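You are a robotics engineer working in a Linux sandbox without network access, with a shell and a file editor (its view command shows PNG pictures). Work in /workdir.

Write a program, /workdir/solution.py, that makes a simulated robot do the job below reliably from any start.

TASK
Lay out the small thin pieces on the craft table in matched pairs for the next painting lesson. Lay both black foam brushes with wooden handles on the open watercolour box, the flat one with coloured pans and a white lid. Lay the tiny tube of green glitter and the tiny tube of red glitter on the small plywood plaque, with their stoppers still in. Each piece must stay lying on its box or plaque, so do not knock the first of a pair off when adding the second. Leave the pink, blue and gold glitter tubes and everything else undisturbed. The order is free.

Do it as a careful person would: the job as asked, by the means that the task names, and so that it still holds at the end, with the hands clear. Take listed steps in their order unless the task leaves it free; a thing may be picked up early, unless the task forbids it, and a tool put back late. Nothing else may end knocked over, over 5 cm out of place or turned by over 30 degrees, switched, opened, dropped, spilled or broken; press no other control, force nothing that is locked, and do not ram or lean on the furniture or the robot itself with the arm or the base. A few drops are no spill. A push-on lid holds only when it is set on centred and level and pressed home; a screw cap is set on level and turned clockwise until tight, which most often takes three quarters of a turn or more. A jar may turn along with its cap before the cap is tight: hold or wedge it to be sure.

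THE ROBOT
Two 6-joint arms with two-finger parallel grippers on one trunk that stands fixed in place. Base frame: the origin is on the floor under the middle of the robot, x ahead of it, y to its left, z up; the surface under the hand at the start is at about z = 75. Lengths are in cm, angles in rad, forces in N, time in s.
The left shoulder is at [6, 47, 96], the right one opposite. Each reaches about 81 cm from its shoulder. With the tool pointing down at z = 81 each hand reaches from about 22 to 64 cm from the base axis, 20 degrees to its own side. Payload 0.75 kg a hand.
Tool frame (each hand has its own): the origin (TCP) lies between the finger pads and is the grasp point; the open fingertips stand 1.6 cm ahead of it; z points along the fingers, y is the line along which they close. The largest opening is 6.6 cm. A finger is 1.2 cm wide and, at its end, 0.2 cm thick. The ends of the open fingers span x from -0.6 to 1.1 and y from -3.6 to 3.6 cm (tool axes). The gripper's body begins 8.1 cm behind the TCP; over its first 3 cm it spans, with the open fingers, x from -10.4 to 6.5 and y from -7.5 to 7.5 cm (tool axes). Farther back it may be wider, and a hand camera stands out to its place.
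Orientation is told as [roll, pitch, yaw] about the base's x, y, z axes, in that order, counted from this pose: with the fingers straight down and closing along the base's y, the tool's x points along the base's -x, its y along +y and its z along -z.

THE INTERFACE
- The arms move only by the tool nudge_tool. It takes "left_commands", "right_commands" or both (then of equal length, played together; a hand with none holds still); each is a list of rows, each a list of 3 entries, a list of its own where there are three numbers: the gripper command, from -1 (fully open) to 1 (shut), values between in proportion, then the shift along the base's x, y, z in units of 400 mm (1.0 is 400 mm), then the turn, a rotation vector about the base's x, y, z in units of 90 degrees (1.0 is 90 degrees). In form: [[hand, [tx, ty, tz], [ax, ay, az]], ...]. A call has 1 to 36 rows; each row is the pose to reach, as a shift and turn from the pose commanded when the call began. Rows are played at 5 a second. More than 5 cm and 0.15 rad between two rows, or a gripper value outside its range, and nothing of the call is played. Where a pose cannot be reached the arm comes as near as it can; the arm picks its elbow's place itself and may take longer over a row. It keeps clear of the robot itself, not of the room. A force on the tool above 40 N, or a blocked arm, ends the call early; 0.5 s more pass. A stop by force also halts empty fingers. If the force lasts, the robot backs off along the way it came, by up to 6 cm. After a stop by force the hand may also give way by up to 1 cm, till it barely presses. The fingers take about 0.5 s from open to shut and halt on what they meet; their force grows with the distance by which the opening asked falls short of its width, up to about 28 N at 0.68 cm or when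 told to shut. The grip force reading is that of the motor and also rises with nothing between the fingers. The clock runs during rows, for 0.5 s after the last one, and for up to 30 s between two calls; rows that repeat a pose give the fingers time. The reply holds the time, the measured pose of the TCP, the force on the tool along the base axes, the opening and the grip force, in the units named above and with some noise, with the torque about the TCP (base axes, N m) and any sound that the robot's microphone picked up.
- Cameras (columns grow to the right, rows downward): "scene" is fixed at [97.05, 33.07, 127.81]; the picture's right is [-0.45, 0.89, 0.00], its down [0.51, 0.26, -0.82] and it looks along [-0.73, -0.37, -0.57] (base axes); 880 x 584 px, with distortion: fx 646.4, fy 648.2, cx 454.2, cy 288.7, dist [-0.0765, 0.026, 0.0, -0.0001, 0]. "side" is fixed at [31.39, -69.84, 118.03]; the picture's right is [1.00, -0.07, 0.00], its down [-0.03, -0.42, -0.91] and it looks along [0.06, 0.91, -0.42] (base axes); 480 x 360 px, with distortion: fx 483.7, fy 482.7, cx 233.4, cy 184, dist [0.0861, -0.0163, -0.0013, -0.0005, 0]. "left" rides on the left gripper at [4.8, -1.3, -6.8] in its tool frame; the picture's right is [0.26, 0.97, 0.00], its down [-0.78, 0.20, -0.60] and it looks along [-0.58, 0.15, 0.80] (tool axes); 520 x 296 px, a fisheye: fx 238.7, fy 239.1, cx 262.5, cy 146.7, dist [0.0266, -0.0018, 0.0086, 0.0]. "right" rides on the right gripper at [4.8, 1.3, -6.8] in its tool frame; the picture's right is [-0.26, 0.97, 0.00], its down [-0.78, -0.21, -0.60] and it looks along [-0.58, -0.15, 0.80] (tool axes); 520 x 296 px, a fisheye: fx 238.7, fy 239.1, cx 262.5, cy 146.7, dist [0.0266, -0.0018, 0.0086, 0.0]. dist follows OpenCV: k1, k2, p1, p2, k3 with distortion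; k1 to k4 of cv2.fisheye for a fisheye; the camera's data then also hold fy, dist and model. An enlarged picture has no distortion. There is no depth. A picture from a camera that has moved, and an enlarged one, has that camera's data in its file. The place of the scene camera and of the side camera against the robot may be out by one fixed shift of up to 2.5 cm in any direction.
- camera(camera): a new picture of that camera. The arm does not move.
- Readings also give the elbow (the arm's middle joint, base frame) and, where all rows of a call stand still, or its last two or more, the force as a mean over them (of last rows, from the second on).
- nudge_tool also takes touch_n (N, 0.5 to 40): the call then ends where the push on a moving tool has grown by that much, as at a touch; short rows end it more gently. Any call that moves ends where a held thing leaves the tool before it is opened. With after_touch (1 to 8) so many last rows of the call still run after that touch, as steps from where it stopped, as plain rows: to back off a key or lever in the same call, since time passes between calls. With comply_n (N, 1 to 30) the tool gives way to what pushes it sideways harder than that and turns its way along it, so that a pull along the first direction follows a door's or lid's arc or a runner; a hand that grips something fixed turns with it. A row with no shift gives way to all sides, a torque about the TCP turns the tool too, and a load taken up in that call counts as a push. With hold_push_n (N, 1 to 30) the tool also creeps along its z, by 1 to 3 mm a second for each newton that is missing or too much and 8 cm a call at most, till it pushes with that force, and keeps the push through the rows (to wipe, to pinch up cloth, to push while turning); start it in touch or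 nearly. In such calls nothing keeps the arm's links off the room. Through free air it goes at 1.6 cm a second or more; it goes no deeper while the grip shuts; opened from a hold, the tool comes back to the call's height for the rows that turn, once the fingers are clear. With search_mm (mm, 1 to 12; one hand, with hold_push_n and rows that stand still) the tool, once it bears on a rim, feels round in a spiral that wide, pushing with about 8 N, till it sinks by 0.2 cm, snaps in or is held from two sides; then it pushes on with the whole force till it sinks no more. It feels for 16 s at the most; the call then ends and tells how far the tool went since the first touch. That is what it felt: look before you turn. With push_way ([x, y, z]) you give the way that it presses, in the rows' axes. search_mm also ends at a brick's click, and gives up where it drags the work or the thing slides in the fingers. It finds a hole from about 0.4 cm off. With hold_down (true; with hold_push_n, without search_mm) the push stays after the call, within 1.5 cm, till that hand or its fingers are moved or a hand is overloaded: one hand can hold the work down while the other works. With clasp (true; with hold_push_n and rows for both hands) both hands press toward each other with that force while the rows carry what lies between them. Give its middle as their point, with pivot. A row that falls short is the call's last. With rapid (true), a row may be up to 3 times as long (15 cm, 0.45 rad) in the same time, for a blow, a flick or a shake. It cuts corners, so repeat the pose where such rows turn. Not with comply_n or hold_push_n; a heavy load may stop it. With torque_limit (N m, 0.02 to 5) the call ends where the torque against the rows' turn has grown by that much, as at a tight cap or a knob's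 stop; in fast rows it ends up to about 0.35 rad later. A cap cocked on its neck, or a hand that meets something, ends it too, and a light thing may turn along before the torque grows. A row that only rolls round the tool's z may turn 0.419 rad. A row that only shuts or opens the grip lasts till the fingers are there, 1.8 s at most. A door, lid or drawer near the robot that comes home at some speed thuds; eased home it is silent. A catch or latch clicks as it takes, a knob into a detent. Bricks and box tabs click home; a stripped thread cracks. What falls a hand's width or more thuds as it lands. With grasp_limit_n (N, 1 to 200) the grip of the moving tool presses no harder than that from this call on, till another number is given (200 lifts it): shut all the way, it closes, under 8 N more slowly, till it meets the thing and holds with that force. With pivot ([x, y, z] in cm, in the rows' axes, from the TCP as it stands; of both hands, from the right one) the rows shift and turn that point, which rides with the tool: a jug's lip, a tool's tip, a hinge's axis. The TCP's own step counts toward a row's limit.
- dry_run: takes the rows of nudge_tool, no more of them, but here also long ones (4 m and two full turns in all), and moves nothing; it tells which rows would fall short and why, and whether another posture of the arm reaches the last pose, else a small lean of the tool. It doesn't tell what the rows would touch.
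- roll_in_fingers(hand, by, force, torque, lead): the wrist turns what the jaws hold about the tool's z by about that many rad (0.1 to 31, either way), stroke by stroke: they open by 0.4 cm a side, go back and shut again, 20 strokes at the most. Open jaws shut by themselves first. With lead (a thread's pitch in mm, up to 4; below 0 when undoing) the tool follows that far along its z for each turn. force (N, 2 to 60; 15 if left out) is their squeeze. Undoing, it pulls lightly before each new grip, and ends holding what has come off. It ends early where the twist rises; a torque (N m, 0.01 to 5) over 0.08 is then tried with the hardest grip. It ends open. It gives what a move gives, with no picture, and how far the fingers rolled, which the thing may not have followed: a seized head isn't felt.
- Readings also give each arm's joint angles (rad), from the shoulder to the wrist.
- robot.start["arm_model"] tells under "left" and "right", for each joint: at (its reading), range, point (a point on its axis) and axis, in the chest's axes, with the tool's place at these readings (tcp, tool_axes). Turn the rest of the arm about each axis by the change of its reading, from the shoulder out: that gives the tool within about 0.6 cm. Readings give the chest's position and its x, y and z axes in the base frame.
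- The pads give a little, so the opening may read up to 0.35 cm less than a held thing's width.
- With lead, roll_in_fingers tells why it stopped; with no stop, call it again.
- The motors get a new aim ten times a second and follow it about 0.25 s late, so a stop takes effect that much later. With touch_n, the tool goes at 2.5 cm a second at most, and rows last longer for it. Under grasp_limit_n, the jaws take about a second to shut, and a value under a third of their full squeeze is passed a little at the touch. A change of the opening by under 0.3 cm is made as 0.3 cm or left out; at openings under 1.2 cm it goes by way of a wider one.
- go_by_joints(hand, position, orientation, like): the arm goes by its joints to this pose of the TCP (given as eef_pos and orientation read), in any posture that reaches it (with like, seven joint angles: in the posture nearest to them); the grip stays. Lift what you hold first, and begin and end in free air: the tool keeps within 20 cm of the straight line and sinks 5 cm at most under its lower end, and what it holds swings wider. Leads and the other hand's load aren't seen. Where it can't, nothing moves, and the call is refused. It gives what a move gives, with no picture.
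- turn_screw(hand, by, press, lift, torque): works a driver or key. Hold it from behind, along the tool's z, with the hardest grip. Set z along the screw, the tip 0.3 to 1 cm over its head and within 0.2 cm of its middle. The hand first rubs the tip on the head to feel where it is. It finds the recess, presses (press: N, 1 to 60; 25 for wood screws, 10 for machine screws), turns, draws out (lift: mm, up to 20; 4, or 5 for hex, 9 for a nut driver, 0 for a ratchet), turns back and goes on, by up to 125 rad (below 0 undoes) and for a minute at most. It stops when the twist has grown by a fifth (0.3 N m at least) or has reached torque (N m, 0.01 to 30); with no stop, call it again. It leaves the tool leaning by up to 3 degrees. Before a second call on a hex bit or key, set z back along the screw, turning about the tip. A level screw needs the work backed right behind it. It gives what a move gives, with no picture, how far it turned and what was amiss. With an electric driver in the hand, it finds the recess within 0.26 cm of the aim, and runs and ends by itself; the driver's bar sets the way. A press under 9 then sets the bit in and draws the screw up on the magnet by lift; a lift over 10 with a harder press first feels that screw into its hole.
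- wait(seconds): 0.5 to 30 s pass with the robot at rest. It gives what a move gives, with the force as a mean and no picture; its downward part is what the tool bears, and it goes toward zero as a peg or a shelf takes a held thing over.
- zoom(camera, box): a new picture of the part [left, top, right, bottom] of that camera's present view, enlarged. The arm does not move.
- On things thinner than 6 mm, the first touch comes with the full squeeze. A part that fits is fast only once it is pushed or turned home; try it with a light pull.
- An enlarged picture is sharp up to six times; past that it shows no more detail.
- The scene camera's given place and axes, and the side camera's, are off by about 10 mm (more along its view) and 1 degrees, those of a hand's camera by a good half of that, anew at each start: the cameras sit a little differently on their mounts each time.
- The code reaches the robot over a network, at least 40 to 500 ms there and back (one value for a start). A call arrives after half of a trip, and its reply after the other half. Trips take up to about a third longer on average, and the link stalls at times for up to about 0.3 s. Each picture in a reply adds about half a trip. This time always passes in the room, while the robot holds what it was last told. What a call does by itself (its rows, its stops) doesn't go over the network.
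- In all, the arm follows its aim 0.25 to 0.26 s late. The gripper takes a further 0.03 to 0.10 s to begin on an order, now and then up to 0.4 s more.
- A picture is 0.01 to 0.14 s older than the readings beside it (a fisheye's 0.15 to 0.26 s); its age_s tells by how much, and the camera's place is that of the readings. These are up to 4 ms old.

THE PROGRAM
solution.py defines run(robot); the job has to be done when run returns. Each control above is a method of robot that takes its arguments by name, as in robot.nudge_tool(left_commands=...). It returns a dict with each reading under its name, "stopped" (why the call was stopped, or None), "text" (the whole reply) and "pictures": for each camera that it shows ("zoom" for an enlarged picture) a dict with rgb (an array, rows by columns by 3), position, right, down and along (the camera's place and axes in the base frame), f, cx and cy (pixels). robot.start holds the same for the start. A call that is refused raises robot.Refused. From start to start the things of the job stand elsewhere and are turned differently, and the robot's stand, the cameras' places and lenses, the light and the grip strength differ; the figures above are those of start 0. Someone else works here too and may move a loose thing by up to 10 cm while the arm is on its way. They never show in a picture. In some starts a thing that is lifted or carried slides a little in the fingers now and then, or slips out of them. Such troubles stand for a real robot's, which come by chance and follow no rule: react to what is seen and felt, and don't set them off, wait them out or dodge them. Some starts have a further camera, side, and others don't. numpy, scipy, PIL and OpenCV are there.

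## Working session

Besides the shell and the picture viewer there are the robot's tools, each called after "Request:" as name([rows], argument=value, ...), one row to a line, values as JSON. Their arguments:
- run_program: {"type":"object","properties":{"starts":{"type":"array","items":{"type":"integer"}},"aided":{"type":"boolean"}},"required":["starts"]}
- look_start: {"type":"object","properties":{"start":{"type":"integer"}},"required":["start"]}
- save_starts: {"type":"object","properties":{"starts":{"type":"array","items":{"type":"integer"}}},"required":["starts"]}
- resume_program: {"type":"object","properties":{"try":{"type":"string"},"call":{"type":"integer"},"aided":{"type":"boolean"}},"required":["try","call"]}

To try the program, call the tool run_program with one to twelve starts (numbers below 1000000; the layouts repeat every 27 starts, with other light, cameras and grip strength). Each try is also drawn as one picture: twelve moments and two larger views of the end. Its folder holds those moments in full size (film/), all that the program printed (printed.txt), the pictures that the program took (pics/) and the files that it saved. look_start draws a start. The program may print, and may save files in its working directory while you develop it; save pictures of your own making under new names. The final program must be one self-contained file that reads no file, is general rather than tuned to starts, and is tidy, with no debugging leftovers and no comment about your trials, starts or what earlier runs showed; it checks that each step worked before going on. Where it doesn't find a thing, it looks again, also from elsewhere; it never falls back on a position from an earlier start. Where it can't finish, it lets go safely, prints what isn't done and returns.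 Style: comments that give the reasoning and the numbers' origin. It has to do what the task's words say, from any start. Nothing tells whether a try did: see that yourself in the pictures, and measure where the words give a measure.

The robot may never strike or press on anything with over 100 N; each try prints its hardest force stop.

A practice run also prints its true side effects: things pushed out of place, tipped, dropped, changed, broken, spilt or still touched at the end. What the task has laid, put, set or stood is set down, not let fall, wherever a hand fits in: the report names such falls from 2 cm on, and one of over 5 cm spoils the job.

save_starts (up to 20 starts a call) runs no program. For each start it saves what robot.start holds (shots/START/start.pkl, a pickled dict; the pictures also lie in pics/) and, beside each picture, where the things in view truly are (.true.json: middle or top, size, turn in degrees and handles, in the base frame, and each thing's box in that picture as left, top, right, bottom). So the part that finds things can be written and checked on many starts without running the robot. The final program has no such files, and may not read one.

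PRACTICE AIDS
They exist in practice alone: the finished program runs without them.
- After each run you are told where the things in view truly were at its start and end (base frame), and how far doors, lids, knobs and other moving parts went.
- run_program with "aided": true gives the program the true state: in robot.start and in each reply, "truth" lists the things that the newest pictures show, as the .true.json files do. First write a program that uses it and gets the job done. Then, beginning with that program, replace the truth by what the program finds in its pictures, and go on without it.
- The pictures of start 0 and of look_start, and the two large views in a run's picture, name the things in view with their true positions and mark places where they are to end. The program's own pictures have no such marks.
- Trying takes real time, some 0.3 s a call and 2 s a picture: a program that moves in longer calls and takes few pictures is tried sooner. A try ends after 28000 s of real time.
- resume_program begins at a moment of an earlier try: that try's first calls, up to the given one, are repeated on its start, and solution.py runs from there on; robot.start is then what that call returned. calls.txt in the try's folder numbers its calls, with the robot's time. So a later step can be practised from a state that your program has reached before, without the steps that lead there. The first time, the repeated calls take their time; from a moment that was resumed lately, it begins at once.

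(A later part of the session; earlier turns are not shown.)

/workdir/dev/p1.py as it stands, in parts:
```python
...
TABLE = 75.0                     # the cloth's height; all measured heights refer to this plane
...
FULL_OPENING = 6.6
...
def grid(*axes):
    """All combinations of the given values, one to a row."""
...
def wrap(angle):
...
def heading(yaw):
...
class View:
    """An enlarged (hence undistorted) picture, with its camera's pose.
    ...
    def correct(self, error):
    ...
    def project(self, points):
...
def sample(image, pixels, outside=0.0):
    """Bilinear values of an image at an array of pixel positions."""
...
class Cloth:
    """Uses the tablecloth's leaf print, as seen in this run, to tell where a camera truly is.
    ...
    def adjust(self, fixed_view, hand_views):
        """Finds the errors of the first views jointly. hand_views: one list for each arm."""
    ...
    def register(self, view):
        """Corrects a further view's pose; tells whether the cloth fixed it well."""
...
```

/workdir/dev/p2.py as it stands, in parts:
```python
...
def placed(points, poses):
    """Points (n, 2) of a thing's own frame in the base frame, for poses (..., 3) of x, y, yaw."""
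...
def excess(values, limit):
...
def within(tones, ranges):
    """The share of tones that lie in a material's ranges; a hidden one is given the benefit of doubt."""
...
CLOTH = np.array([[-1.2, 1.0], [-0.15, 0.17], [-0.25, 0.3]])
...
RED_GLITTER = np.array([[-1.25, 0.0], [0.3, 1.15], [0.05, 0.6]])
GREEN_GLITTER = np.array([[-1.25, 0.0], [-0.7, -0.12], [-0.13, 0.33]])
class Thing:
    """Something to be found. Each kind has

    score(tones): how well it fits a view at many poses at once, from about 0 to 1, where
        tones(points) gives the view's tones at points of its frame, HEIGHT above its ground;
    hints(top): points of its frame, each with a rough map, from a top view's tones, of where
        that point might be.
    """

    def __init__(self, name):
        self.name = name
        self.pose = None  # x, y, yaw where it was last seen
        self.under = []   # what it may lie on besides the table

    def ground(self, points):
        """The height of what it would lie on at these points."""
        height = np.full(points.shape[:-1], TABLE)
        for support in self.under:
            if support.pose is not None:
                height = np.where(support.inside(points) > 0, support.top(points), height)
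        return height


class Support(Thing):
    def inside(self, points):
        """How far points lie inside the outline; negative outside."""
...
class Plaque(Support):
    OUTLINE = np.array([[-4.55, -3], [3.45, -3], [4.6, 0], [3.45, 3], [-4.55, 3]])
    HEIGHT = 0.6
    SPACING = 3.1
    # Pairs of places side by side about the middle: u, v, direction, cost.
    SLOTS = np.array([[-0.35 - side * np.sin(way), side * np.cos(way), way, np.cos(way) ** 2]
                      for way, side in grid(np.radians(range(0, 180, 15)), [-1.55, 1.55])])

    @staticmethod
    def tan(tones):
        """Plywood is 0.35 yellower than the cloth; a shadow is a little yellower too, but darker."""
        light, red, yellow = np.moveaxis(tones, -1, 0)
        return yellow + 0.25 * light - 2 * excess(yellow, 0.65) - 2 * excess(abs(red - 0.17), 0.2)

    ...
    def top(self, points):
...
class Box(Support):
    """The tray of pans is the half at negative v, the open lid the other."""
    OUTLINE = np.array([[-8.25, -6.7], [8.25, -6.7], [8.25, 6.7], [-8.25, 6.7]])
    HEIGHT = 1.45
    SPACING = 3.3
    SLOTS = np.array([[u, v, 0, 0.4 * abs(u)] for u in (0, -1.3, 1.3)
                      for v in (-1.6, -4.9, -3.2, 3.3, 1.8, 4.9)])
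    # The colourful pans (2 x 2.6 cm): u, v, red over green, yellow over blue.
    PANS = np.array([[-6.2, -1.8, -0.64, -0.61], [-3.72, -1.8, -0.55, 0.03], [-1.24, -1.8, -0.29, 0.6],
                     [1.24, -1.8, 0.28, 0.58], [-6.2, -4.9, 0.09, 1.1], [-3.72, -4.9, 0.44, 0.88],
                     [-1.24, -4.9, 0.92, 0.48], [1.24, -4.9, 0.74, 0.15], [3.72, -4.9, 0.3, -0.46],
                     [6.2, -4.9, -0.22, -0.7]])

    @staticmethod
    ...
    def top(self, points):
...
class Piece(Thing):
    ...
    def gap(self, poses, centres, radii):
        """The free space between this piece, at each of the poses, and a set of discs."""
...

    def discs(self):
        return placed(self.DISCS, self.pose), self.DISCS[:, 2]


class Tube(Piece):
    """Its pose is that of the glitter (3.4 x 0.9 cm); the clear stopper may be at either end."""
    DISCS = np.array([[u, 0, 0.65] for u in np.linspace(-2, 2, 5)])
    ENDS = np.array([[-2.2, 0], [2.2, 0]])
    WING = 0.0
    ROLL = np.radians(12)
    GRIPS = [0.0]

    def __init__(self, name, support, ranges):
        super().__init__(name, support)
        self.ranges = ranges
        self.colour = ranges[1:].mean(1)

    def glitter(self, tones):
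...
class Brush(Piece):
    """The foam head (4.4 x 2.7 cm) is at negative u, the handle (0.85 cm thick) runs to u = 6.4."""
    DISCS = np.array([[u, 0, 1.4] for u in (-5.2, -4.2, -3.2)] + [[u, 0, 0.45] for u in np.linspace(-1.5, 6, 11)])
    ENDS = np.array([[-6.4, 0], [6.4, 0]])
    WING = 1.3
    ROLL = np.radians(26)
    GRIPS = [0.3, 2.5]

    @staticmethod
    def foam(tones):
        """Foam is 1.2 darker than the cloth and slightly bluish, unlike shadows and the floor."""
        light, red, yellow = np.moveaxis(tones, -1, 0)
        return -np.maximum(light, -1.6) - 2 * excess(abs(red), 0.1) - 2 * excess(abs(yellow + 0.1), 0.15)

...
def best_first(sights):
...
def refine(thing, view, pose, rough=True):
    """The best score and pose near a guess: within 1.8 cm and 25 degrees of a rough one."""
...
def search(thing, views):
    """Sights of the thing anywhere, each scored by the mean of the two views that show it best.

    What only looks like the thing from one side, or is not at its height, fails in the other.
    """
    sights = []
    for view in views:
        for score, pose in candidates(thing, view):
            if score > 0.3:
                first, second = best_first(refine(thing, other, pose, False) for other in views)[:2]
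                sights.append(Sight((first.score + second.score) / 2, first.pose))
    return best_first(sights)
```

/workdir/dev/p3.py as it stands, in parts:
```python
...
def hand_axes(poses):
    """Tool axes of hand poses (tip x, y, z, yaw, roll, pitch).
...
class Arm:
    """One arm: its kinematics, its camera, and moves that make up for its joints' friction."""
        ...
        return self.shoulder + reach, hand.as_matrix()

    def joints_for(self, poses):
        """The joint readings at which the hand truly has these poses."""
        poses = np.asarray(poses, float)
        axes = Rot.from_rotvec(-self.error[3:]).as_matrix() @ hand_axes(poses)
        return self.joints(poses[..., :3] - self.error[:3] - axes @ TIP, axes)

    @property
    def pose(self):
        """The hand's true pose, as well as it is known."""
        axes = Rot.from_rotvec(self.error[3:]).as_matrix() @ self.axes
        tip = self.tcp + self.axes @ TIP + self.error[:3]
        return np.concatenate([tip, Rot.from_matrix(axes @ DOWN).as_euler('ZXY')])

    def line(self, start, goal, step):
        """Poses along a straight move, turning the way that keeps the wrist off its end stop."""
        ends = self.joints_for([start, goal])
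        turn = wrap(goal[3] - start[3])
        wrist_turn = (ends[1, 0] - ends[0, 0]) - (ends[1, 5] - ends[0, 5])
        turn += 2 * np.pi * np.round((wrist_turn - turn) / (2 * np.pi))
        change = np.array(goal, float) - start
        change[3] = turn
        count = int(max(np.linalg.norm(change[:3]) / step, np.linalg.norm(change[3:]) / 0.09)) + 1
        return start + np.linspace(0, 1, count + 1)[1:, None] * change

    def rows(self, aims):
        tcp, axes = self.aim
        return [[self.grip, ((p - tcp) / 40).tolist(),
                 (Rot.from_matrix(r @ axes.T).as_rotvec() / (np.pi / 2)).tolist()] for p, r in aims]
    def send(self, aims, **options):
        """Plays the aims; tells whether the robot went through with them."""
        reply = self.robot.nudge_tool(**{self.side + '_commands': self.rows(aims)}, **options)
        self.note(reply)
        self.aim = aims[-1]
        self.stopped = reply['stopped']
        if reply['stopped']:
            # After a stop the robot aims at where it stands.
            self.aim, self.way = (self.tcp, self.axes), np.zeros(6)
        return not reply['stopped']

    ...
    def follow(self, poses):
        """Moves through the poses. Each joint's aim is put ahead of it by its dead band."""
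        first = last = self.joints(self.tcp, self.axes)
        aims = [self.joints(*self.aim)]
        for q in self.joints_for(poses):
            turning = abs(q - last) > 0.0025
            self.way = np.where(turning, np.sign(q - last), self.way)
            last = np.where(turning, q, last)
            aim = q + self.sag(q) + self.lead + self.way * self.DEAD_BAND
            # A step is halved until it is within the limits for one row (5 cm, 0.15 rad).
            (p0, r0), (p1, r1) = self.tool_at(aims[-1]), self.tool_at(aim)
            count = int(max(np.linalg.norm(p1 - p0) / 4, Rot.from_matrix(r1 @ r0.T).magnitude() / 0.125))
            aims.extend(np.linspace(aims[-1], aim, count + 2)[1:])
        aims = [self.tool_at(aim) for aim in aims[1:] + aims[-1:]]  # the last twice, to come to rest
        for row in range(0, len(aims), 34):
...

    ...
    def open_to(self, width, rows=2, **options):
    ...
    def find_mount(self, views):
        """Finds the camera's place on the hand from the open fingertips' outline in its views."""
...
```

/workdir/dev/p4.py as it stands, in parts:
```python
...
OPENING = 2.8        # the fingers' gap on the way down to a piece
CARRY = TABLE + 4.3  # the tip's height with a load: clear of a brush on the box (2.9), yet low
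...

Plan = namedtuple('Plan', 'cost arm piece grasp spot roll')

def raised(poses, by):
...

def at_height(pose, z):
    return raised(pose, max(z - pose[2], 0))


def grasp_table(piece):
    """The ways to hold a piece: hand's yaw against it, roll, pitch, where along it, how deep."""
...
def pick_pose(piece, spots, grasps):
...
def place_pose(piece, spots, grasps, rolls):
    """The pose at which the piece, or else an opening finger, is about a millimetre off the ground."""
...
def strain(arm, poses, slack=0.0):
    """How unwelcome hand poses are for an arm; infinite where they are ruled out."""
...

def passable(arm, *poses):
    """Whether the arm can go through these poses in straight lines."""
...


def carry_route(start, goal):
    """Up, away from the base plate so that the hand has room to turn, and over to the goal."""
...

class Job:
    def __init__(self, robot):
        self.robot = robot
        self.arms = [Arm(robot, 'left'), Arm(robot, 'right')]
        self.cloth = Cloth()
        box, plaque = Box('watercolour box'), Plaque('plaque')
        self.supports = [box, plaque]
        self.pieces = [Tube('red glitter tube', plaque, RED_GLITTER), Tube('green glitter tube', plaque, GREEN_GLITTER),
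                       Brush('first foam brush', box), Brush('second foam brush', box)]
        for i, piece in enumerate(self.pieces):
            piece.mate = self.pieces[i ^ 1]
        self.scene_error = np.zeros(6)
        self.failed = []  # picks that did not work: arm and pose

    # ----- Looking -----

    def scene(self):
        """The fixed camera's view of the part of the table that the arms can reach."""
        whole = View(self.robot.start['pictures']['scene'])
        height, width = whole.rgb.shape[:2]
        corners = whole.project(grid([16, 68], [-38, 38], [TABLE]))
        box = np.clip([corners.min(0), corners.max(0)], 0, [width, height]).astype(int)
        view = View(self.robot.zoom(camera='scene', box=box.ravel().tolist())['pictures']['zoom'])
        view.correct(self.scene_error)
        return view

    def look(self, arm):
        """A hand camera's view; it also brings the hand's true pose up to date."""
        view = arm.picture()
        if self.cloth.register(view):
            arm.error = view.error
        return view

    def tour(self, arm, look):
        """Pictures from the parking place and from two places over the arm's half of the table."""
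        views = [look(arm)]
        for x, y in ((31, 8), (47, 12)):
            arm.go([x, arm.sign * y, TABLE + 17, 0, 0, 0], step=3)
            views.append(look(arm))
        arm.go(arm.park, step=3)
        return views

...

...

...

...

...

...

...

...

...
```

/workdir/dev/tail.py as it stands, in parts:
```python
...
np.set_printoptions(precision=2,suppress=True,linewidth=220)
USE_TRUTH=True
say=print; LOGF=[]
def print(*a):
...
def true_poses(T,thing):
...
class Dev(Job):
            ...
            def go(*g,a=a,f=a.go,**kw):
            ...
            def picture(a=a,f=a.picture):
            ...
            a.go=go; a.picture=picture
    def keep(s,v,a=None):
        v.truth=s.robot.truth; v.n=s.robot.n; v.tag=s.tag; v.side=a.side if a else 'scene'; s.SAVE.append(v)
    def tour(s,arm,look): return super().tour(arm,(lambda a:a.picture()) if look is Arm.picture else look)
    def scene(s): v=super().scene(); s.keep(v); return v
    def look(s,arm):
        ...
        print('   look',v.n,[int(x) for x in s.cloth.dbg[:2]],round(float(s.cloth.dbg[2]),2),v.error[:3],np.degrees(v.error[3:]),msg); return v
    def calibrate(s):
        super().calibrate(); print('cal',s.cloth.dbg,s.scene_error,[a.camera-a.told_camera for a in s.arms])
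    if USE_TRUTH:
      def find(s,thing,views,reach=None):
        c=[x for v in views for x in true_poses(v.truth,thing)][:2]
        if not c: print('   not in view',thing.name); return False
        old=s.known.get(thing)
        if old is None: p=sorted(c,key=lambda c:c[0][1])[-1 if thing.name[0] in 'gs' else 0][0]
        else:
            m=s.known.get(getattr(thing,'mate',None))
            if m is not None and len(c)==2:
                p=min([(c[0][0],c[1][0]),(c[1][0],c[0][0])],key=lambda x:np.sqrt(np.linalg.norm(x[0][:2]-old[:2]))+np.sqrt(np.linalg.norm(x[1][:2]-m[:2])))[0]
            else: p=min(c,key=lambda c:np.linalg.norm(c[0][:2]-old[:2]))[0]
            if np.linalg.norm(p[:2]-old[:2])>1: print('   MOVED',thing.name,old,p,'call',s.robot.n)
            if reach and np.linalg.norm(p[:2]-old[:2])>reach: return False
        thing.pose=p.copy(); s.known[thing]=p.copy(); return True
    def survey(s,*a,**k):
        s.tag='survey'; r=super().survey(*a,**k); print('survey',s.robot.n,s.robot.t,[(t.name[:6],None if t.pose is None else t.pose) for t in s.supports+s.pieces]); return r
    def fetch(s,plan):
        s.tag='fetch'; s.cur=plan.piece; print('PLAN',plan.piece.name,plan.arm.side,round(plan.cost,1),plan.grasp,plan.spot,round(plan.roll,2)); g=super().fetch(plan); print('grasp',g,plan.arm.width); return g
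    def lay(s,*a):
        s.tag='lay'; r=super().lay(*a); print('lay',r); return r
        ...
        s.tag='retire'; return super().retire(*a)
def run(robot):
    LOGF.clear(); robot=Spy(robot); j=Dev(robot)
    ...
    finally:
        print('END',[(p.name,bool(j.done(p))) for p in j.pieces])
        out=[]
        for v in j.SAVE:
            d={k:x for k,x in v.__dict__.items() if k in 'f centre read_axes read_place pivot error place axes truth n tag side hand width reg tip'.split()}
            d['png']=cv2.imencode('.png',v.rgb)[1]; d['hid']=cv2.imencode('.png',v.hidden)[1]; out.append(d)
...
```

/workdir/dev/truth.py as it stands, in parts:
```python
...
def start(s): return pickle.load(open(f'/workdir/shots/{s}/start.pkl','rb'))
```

View /workdir/view/m.png

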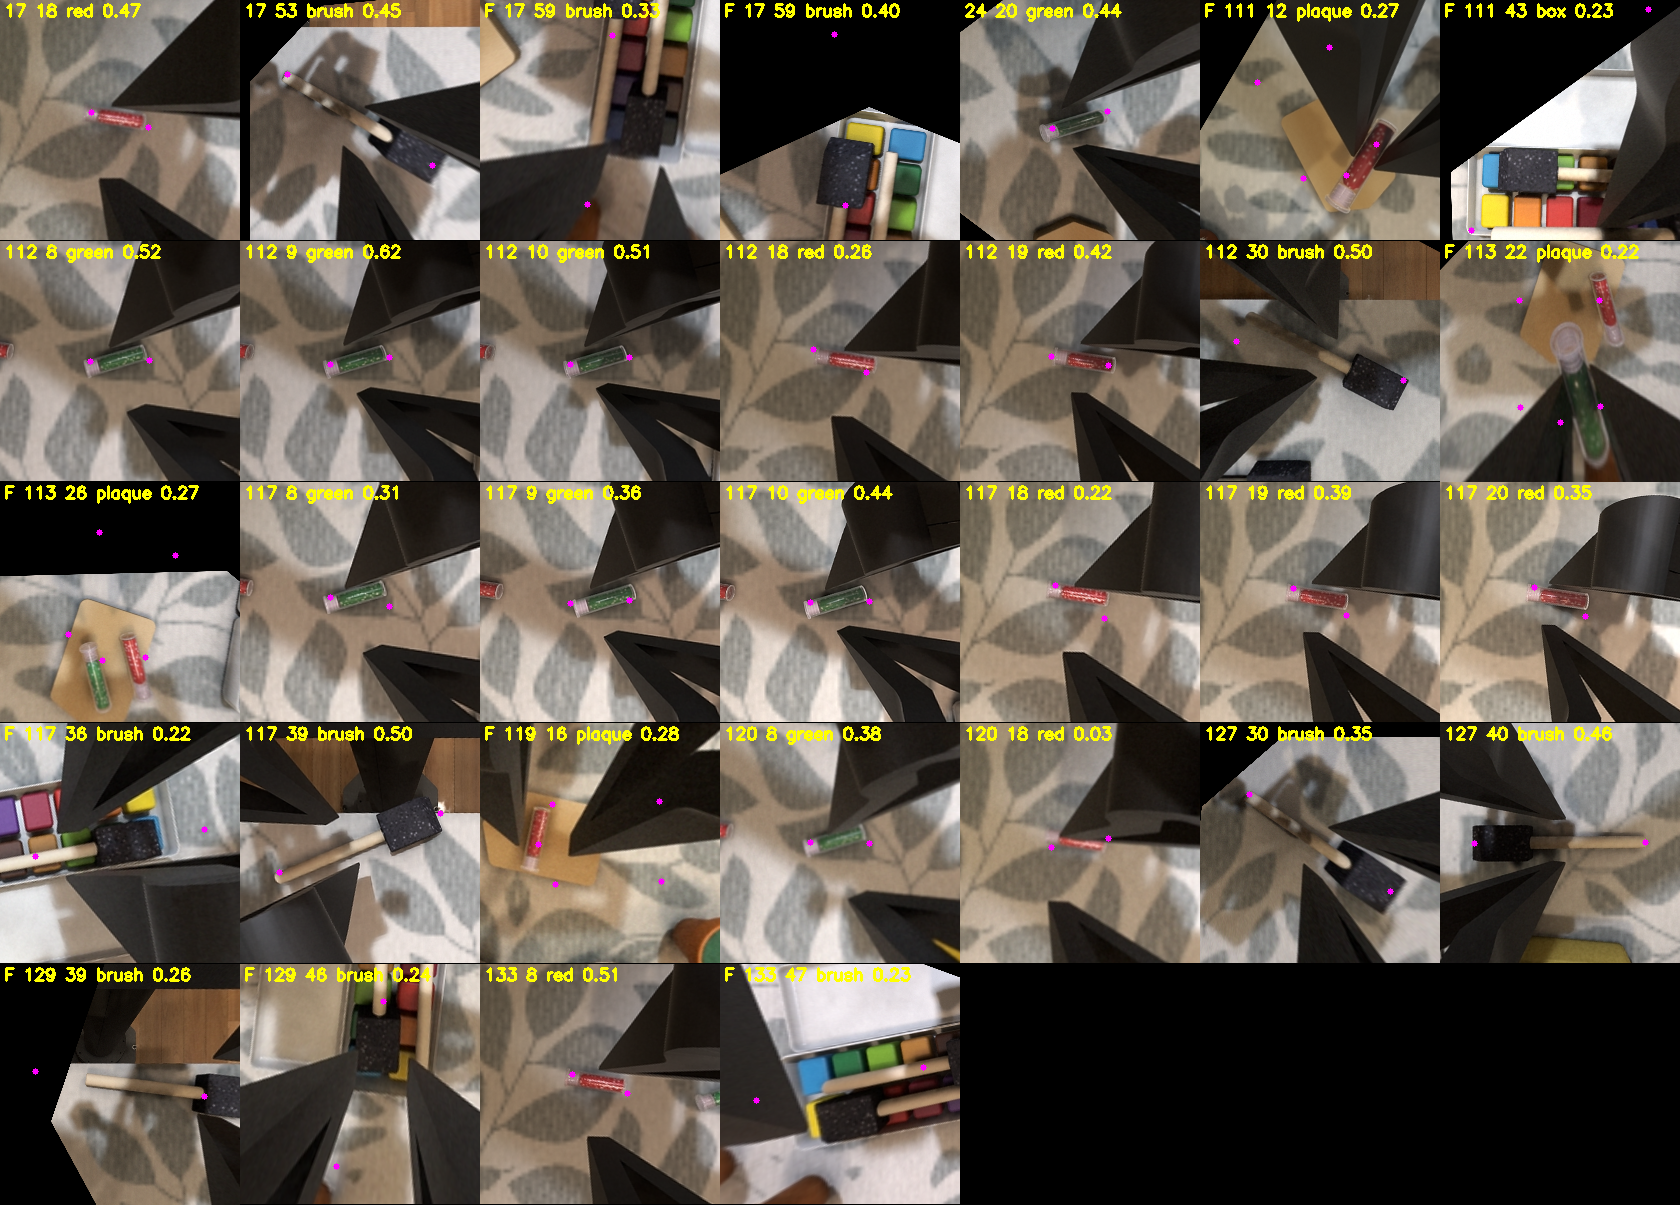

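```bash
cd /workdir/dev; python - <<'E'
s=open('p2.py').read()
s=s.replace('''        that point might be.
    """
''','''        that point might be.
    """
    CLEAR = 0.5  # a score between those of the thing (0.6 to 0.8) and of its look-alikes (to 0.43)
''')
s=s.replace('''    HEIGHT = 0.6
    SPACING = 3.1
''','''    HEIGHT = 0.6
    CLEAR = 0.4
    SPACING = 3.1
''').replace('''    HEIGHT = 1.45
''','''    HEIGHT = 1.45
    CLEAR = 0.3
''')
s=s.replace("            if score > 0.3:\n","            if score > 0.7 * thing.CLEAR:\n")
s=s.replace('''    def discs(self):
''','''    @property
    def spot(self):
        return np.append(self.pose, self.ground(self.pose[:2]))

    @property
    def done(self):
        """Whether it was last seen lying well within its support."""
        if self.pose is None or self.support.pose is None:
            return False
        ends = self.support.inside(placed(self.ENDS, self.pose))
        return self.support.inside(self.pose[:2]) > 0.7 and ends.min() > -0.4

    def discs(self):
''')
open('p2.py','w').write(s)

s=open('p4.py').read()
s=s.replace('''def at_height(''','''def backed(pose, by):
    """The pose drawn back along the fingers till it is so much higher; they then hide nothing."""
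    along = hand_axes(pose)[:, 2]
    return pose + np.append(by * along / along[2], [0, 0, 0])


def at_height(''')
a=s.index('class Job:')
s=s[:a]+'''class Job:
    # Where each hand stops (x, distance from the middle) to look: first, and if that was not enough.
    TOURS = ((31, 8), (47, 12)), ((46, 24), (41, 2), (32, 18))

    def __init__(self, robot):
        self.robot = robot
        self.arms = [Arm(robot, 'left'), Arm(robot, 'right')]
        self.cloth = Cloth()
        box, plaque = self.supports = Box('watercolour box'), Plaque('plaque')
        self.pieces = [Tube('red glitter tube', plaque, RED_GLITTER),
                       Tube('green glitter tube', plaque, GREEN_GLITTER),
                       Brush('first foam brush', box), Brush('second foam brush', box)]
        for i, piece in enumerate(self.pieces):
            piece.mate, piece.under = self.pieces[i ^ 1], self.supports
        self.scene_error = np.zeros(6)
        self.views = []   # those of the last survey
        self.failed = []  # arm and hand pose of each move that did not work

    # ----- Looking -----

    def scene(self):
        """The fixed camera's view of the part of the table that the arms can reach."""
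        whole = View(self.robot.start['pictures']['scene'])
        height, width = whole.rgb.shape[:2]
        corners = whole.project(grid([16, 68], [-38, 38], [TABLE]))
        box = np.clip([corners.min(0), corners.max(0)], 0, [width, height]).astype(int)
        view = View(self.robot.zoom(camera='scene', box=box.ravel().tolist())['pictures']['zoom'])
        view.correct(self.scene_error)
        return view

    def look(self, arm):
        """A hand camera's view; it also brings the hand's true pose up to date."""
        view = arm.picture()
        if self.cloth.register(view):
            arm.error = view.error
        return view

    def tour(self, arm, stops, look):
        """Views from the parking place and from stops over the arm's half of the table."""
        arm.open_to(FULL_OPENING)
        views = [look(arm)]
        for x, y in stops:
            arm.go([x, arm.sign * y, arm.park[2], 0, 0, 0], step=3)
            views.append(look(arm))
        arm.go(arm.park, step=3)
        return views

    def calibrate(self):
        """Finds where the cameras and the fingertips truly are; gives the views that it took."""
        for arm in self.arms:
            arm.go(arm.park, step=3)
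        scene, tours = self.scene(), [[], []]
        for stops in self.TOURS:
            for arm, views in zip(self.arms, tours):
                views += self.tour(arm, stops, Arm.picture)
                arm.find_mount(views)
            if self.cloth.adjust(scene, tours):
                break
        self.scene_error = scene.error
        for arm, views in zip(self.arms, tours):
            arm.error = np.mean([view.error for view in views], 0)
        return [scene] + tours[0] + tours[1]

    def accept(self, thing, sights, enough):
        """Takes the best sight that is good enough and is not of a thing's twin."""
        for score, pose in best_first(sights):
            mate = getattr(thing, 'mate', None)
            taken = mate is not None and mate.pose is not None and thing.gap(pose, *mate.discs()) < -0.6
            if score > enough and not taken:
                thing.pose = pose
                return True
        return False

    def confirm(self, thing, views):
        """Whether a view shows the thing clearly near its last pose, which is then corrected."""
        return thing.pose is not None and self.accept(
            thing, [refine(thing, view, thing.pose) for view in views], thing.CLEAR)

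    def unmoved(self, thing, view):
        """The same for a thing right under the hand, in its shadow and partly hidden."""
        return self.accept(thing, [refine(thing, view, thing.pose, rough=False)], 0.7 * thing.CLEAR)

    def find(self, thing, views):
        """Looks for the thing all over the table."""
        return self.accept(thing, search(thing, views), thing.CLEAR)

    def survey(self, views):
        """Brings all poses up to date, looking again from elsewhere while something is missing."""
        things = [*self.supports, *self.pieces]
        for stops in (*self.TOURS, None):
            self.views = views
            last = {thing: thing.pose for thing in things}
            for group in (self.supports, self.pieces):
                for thing in group:
                    if thing in things and not self.confirm(thing, views):
                        thing.pose = None
                for thing in group:
                    if thing.pose is None and len(views) > 2:
                        self.find(thing, views)
            things = [thing for thing in things if thing.pose is None]
            if not things or stops is None:
                return
            for thing in things:
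                thing.pose = last[thing]
            views = views + [view for arm in self.arms for view in self.tour(arm, stops, self.look)]

    # ----- Choosing -----

    def room(self, piece, spots):
        """The free space left between the other pieces and this one."""
        room = np.full(len(spots), np.inf)
        for other in self.pieces:
            if other is not piece and other.pose is not None:
                room = np.minimum(room, piece.gap(spots[:, :3], *other.discs()))
        return room

    def slots(self, piece):
        """Spots (x, y, yaw, height, cost) for the piece on its support, beside its mate."""
        support, mate = piece.support, piece.mate
        spots = np.column_stack([placed(support.SLOTS, support.pose), support.SLOTS[:, 2] + support.pose[2]])
        cost = support.SLOTS[:, 3]
        if mate.done:
            beside = grid([0, -1.3, 1.3], [-support.SPACING, support.SPACING])
            spots = np.vstack([spots, np.column_stack([placed(beside, mate.pose), np.full(6, mate.pose[2])])])
            cost = np.append(cost + 1, 0.4 * abs(beside[:, 0])) + 10 * np.sin(spots[:, 2] - mate.pose[2]) ** 2
        spots, cost = np.vstack([spots, spots + [0, 0, np.pi]]), np.tile(cost, 2)
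        room = self.room(piece, spots)
        rim = np.minimum(support.inside(spots[:, :2]) - 1.2, support.inside(placed(piece.ENDS, spots)).min(1))
        cost = cost + support.cost(spots[:, :2]) + 3 * excess(-room, -1.5) ** 2 + 20 * excess(-rim, -0.4) ** 2
        cost[(room < 0.3) | (rim < 0)] = np.inf
        spots = np.column_stack([spots, support.top(spots[:, :2]), cost])
        if not mate.done:
            # The spot beside it has to be reached as well, and the harder one is best taken first.
            grasps = grasp_table(piece)
            later = np.array([self.place_cost(arm, piece, spots, grasps) for arm in self.arms])
            later = (later + (grasps[:, 2:3] / 0.35) ** 2).min((0, 2, 3))
            spots[:, 4] += 1.2 * np.minimum(later[np.arange(len(spots)) ^ 1], 60)
        return spots

    def free_spots(self, piece):
        """Spots on the bare cloth midway between the arms, where one can leave a piece for the other."""
        spots = grid([31, 34, 37, 40], np.arange(-12, 13, 3), np.radians(range(0, 360, 30)))
        room = self.room(piece, spots)
        points = placed(piece.DISCS, spots)
        for support in self.supports:
            if support.pose is not None:
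                room = np.minimum(room, -support.inside(points).max(1) - 1.4)
        points = np.concatenate([points, np.full_like(points[..., :1], TABLE)], -1)
        bare = np.max([within(sample(view.tones, view.project(points), np.nan), CLOTH) for view in self.views], 0)
        cost = (abs(spots[:, 0] - 33) + abs(spots[:, 1])) / 4 + excess(-room, -3) ** 2
        cost[(room < 1.5) | (bare < 0.97)] = np.inf
        spots = np.column_stack([spots, np.full(len(spots), TABLE), cost])
        return spots[np.argsort(cost)[:40]]

    def effort(self, arm, poses):
        """The strain of hand poses, and more for those like one that has failed."""
        cost = strain(arm, poses)
        for tried_by, pose in self.failed:
            near = np.linalg.norm(poses[:, :2] - pose[:2], axis=1) < 4
            alike = np.exp(-np.sum((wrap(poses[:, 3:] - pose[3:]) / 0.2) ** 2, 1))
            cost += 3 * (tried_by is arm) * near * alike
        return cost

    def pick_cost(self, arm, piece, source, grasps):
        """The cost of each grasp. An upright hand at the piece's middle is the surest."""
        poses = pick_pose(piece, np.tile(source, (len(grasps), 1)), grasps)
        return self.effort(arm, poses) + np.sum((grasps[:, 1:4] / [0.08, 0.35, 1.5]) ** 2, 1)

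    def place_cost(self, arm, piece, spots, grasps):
        """The cost of each spot, grasp and roll."""
        shape = len(spots), len(grasps), len(piece.ROLLS)
        i, j, k = np.indices(shape).reshape(3, -1)
        spots, grasps, rolls = spots[i], grasps[j], piece.ROLLS[k]
        cost = spots[:, 4] + 4 * (rolls / piece.ROLLS.max()) ** 2
        cost[abs(rolls - grasps[:, 1]) * piece.WING > 0.6] = np.inf
        rows = np.isfinite(cost)
        if rows.any():
            cost[rows] += self.effort(arm, place_pose(piece, spots[rows], grasps[rows], rolls[rows]))
        return cost.reshape(shape)

    def best(self, piece, source, spots):
        """The cheapest plan to take a piece from the source to one of the spots."""
        grasps = grasp_table(piece)
        cost = np.array([self.place_cost(arm, piece, spots, grasps)
                         + self.pick_cost(arm, piece, source, grasps)[:, None] for arm in self.arms])
        for a, s, g, r in cheapest(cost, 150):
            arm = self.arms[a]
            pick = pick_pose(piece, source, grasps[g])
            place = place_pose(piece, spots[s], grasps[g], piece.ROLLS[r])
            if passable(arm, arm.park, backed(pick, 8), pick, *carry_route(pick, place), backed(place, 8), arm.park):
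                return Plan(cost[a, s, g, r], arm, piece, grasps[g], spots[s])
        return Plan(np.inf, None, piece, None, None)

    def plan(self, piece):
        """Straight to the support, or by way of a free spot where only the other arm does well there."""
        slots = self.slots(piece)
        direct = self.best(piece, piece.spot, slots)
        if direct.cost > 8:
            first = self.best(piece, piece.spot, self.free_spots(piece))
            if first.arm:
                second = self.best(piece, first.spot[:4], slots)
                cost = first.cost + second.cost + 6
                if second.arm is not first.arm and cost < direct.cost:
                    return first._replace(cost=cost)
        return direct

    def next_plan(self):
        """The tubes go first: they can roll, and every later survey shows whether they have stayed."""
        for pair in (self.pieces[:2], self.pieces[2:]):
            plans = [self.plan(piece) for piece in pair
                     if piece.pose is not None and piece.support.pose is not None and not piece.done]
            plan = min(plans, key=lambda plan: plan.cost, default=None)
            if plan and plan.arm:
                return plan
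        return None

    def aim(self, plan, grasp, spots):
        """The best of the spots for the piece as it is held, with the hand's pose for it."""
        arm, piece = plan.arm, plan.piece
        cost = self.place_cost(arm, piece, spots, grasp[None])[:, 0]
        # The planned spot is kept to unless another is much better.
        change = np.linalg.norm(spots[:, :2] - plan.spot[:2], axis=1) + 3 * abs(wrap(spots[:, 2] - plan.spot[2]))
        for s, r in cheapest(cost + np.minimum(change, 4)[:, None], 60):
            place = place_pose(piece, spots[s], grasp, piece.ROLLS[r])
            if passable(arm, arm.pose, *carry_route(arm.pose, place), backed(place, 8), arm.park):
                return spots[s], place
        return None, None

    # ----- Moving -----

    def reach(self, arm, *goals, step=2.0):
        """Moves the hand, and notes a goal that it could not get to."""
        if arm.go(*goals, step=step):
            return True
        self.failed.append((arm, goals[-1]))
        return False

    def settle(self, arm, pose):
        """The last centimetre, slowly, and again until the camera shows the hand at its height."""
        for _ in range(3):
            if not self.reach(arm, pose, step=0.4):
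                return False
            self.look(arm)
            if abs(arm.pose[2] - pose[2]) < 0.12:
                break
        return True

    def fetch(self, plan):
        """Takes the piece; gives the grasp as it came out, or None."""
        arm, piece, grasp = plan.arm, plan.piece, plan.grasp.copy()
        arm.open_to(OPENING)
        for height, step in ((8, 3), (3.5, 1.5), (1.5, 0.8)):
            if not self.reach(arm, backed(pick_pose(piece, piece.spot, grasp), height), step=step):
                return None
            view = self.look(arm)
            if not (height == 8 and self.confirm(piece, [view]) or self.unmoved(piece, view)):
                return None
        pick = pick_pose(piece, piece.spot, grasp)
        if not self.settle(arm, pick):
            return None
        arm.open_to(0, grasp_limit_n=12)
        if not arm.holding:
            self.failed.append((arm, pick))
            return None
        grasp[3] += (arm.pose - pick)[:2] @ heading(piece.pose[2])
        grasp[4] -= arm.pose[2] - pick[2]
        grasp[1:3] = arm.pose[4:]
        return grasp

    def carry(self, plan, grasp, spots):
        """Carries the piece to above the best of the spots; gives that spot and the place pose."""
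        spot, place = self.aim(plan, grasp, spots)
        if place is not None and self.reach(plan.arm, *carry_route(plan.arm.pose, place)) and plan.arm.holding:
            return spot, place
        return None, None

    def deliver(self, plan, grasp):
        """Brings the piece to above its support, as the cameras show it on arrival."""
        arm, piece, support = plan.arm, plan.piece, plan.piece.support
        source, seen_from_afar = arm.pose, None
        for _ in range(4):
            spot, place = self.carry(plan, grasp, self.slots(piece))
            if place is None:
                break
            views = [self.look(arm), self.scene()]
            if any(self.unmoved(support, view) for view in views) or seen_from_afar:
                any(self.unmoved(piece.mate, view) for view in views if piece.mate.done)
                return self.carry(plan._replace(spot=spot), grasp, self.slots(piece))
            # The support has been moved, or the hand hides it: draw back and look.
            if not self.reach(arm, at_height(source, CARRY), raised(source, 7)):
                break
            self.views = views + [self.look(arm), self.scene()]
            before = support.pose
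            if not (self.confirm(support, self.views[2:]) or self.find(support, self.views)):
                break
            seen_from_afar = np.linalg.norm(support.pose[:2] - before[:2]) < 1
            if not (self.confirm(piece.mate, self.views[2:]) or self.find(piece.mate, self.views)):
                break
        return None, None

    def lay(self, plan, grasp):
        """Lowers the held piece onto its support; failing that, onto a free spot or where it was."""
        arm, piece = plan.arm, plan.piece
        source = np.append(piece.spot, 0)
        spot, place = self.deliver(plan, grasp) if plan.spot[3] > TABLE else (None, None)
        if place is None and arm.holding:
            spot, place = self.carry(plan, grasp, self.free_spots(piece))
        if place is None and arm.holding:
            spot, place = self.carry(plan, grasp, source[None])
        if place is not None and self.reach(arm, raised(place, 1.0), step=0.7):
            self.look(arm)
            self.settle(arm, place)
            piece.pose = spot[:3]

    def retire(self, arm):
        """Lets go, draws the fingers out and parks; gives a view of the place it has left."""
        if arm.holding:
            # After a mishap the piece may still be in the air.
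            pose = arm.pose
            drop = pose[2] - self.pieces[0].ground(pose[:2]) - 0.7
            if drop > 0.8:
                arm.go(raised(pose, -drop), step=0.5)
        if arm.grip > 0.9:
            arm.open_to(arm.width + 0.9, rows=3)
        pose = arm.pose
        if pose[2] < TABLE + 7:
            arm.go(backed(pose, 1.5), step=0.5)
            arm.go(backed(pose, TABLE + 9 - pose[2]))
        view = self.look(arm)
        arm.go(arm.park, step=3)
        return view

    def work(self):
        self.survey(self.calibrate())
        for _ in range(16):
            plan = self.next_plan()
            if plan is None:
                return
            grasp = self.fetch(plan)
            if grasp is not None:
                self.lay(plan, grasp)
            self.survey([self.retire(plan.arm), self.scene()])
'''
s=s.replace("'cost arm piece grasp spot roll'","'cost arm piece grasp spot'")
s=s.replace('''def passable(''','''def cheapest(cost, count):
    """The indices of the lowest finite costs, in order."""
    order = np.argsort(cost, axis=None)[:count]
    return zip(*np.unravel_index(order[np.isfinite(cost.flat[order])], cost.shape))


def passable(''')
open('p4.py','w').write(s)
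s=open('p2.py').read()
s=s.replace("ROLL = np.radians(12)","ROLLS = np.radians(np.linspace(-12, 12, 9))").replace("ROLL = np.radians(26)","ROLLS = np.radians(np.linspace(-26, 26, 9))")
open('p2.py','w').write(s)
s=open('p3.py').read()
s=s.replace('''    def line(self''','''    @property
    def holding(self):
        """Whether the shut fingers have a piece between them: a handle reads 0.8, a tube 1.1."""
        return self.grip > 0.9 and 0.55 < self.width < 1.5

    def line(self''')
s=s.replace("        self.stopped = reply['stopped']\n","")
s=s.replace("# A step is halved until it is within the limits for one row (5 cm, 0.15 rad).","# A step is divided to keep within the limits for one row (5 cm, 0.15 rad).")
open('p3.py','w').write(s+'\n')

s=open('tail.py').read()
a=s.index('    def tour(s'); b=s.index('    def scene(s)')
s=s[:a]+"    def tour(s,arm,stops,look): return super().tour(arm,stops,(lambda a:a.picture()) if look is Arm.picture else look)\n"+s[b:]
a=s.index('    def calibrate(s)'); b=s.index('def run(')
s=s[:a]+'''    def calibrate(s):
        r=super().calibrate(); print('cal',s.cloth.dbg,s.scene_error,[a.camera-a.told_camera for a in s.arms]); return r
    def accept(s,thing,sights,enough):
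        old=thing.pose; r=super().accept(thing,sights,enough); msg=''
        c=true_poses(s.robot.truth,thing)
        if r and c:
            p=min(c,key=lambda c:np.linalg.norm(c[0][:2]-thing.pose[:2]))[0]; e=thing.pose-p
            if isinstance(thing,Tube): e[:2]+=.37*heading(p[2])
            msg=f'vs truth {e[:2]} {np.degrees(wrap(2*e[2])/2):.0f}'
        print('     see',thing.name[:6],'OK' if r else 'NO',np.array([x.score for x in best_first(sights)[:4]]),thing.pose,msg); return r
    def survey(s,*a,**k):
        s.tag='survey'; r=super().survey(*a,**k); print('survey',s.robot.n,s.robot.t,[(t.name[:6],None if t.pose is None else t.pose) for t in [*s.supports,*s.pieces]],[bool(p.done) for p in s.pieces]); return r
    def fetch(s,plan):
        s.tag='fetch'; s.cur=plan.piece; print('PLAN',plan.piece.name,plan.arm.side,round(plan.cost,1),plan.grasp,plan.spot); g=super().fetch(plan); print('grasp',g,plan.arm.width); return g
    def aim(s,*a):
        r=super().aim(*a); print('   aim',*r); return r
    def lay(s,*a):
        s.tag='lay'; r=super().lay(*a); print('laid',s.robot.n); return r
    def retire(s,*a):
        s.tag='retire'; return super().retire(*a)
'''+s[b:]
s=s.replace("bool(j.done(p))","bool(p.done)").replace("USE_TRUTH=True\n","")
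s=s.replace("v.side=a.side if a else 'scene'; s.SAVE.append(v)","v.side=a.side if a else 'scene'; s.flush(); s.SAVE.append(v)")
s=s.replace("    def keep(s","""    def flush(s,keep=8):
        for i,v in enumerate(s.SAVE[:len(s.SAVE)-keep]):
            if isinstance(v,View):
                d={k:x for k,x in v.__dict__.items() if k in 'f centre read_axes read_place pivot error place axes truth n tag side hand width reg tip'.split()}
                d['png']=cv2.imencode('.png',v.rgb)[1]; d['hid']=cv2.imencode('.png',v.hidden)[1]; s.SAVE[i]=d
    def keep(s""")
a=s.index("        out=[]\n        for v in j.SAVE")
s=s[:a]+"        import resource; print('MEM',resource.getrusage(resource.RUSAGE_SELF).ru_maxrss//1024)\n        j.flush(0); pickle.dump(j.SAVE,open('views.pkl','wb'))\n"
open('tail.py','w').write(s)
E
cat p1.py <(echo; echo) p2.py <(echo; echo) p3.py p4.py tail.py > ../solution.py; python -m pyflakes ../solution.py 2>&1 | head; python -c "exec(open('../solution.py').read())"; cat plantest.py
```

```text
python3.13: No module named pyflakes
import sys,time; sys.path.insert(0,'/workdir/dev')
exec(''.join(open(f'/workdir/dev/p{i}.py').read() for i in (1,2,3,4)))
from truth import *
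np.set_printoptions(precision=1,suppress=True,linewidth=200)
class R: pass
def mk(s):
    r=R(); r.start=start(s); j=Job(r); T=truth(s)
    j.arms[0].error[3:]=np.radians([2.7,-1.5,-3.3]); j.arms[1].error[3:]=np.radians([-2.4,0,3.2])
    get=lambda n:sorted([t for t in T if t['name']==n],key=lambda t:t['centre'][1])
    P=lambda t,o=0:np.array([*t['centre'][:2],np.radians(t['yaw']+o)])
    j.supports[0].pose=P(get('paint box')[0]); j.supports[1].pose=P(get('plywood plaque')[0])
    for p,t in zip(j.pieces,get('glitter tube')[:2]): p.pose=P(t,90)
    for p,t in zip(j.pieces[2:],get('foam brush')): p.pose=P(t)
    return j,T
if __name__=='__main__':
  for s in (map(int,sys.argv[1:]) if len(sys.argv)>1 else range(27)):
    j,T=mk(s); t0=time.time(); out=[]
    caps=np.array([[*t['centre'][:2],t['foot_top_z'][1]] for t in T if 'marker' in t['name']]).reshape(-1,3)
    for _ in range(8):
        todo=[p for p in j.pieces if not j.done(p)]
        if not todo: break
        plan=min([j.plan(p) for p in todo if p.support is todo[0].support],key=lambda p:p.cost)
        if plan.arm is None: out.append('NONE'); break
        pl=place_pose(plan.piece,plan.spot,plan.grasp,plan.roll)
        body=pl[:3]+HAND@hand_axes(pl).T
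        cl=np.maximum(np.linalg.norm(body[:,None,:2]-caps[:,:2],axis=2),body[:,None,2]-caps[:,2]).min() if len(caps) else 99
        out.append(f"{plan.piece.name[0]}{plan.arm.side[0].upper()} c{plan.cost:.0f} p{np.degrees(plan.grasp[2]):.0f} r{np.degrees(plan.grasp[1]):.0f}/{np.degrees(plan.roll):.0f}"+(f" a{plan.grasp[3]}" if plan.grasp[3]>1 else '')+{75.0:' RELAY',75.4:' LID'}.get(round(plan.spot[3],2),'')+(f' cl{cl:.1f}' if cl<6 else ''))
        plan.piece.pose=plan.spot[:3].copy()
    print(s,f'{time.time()-t0:.0f}s',' | '.join(out))
```

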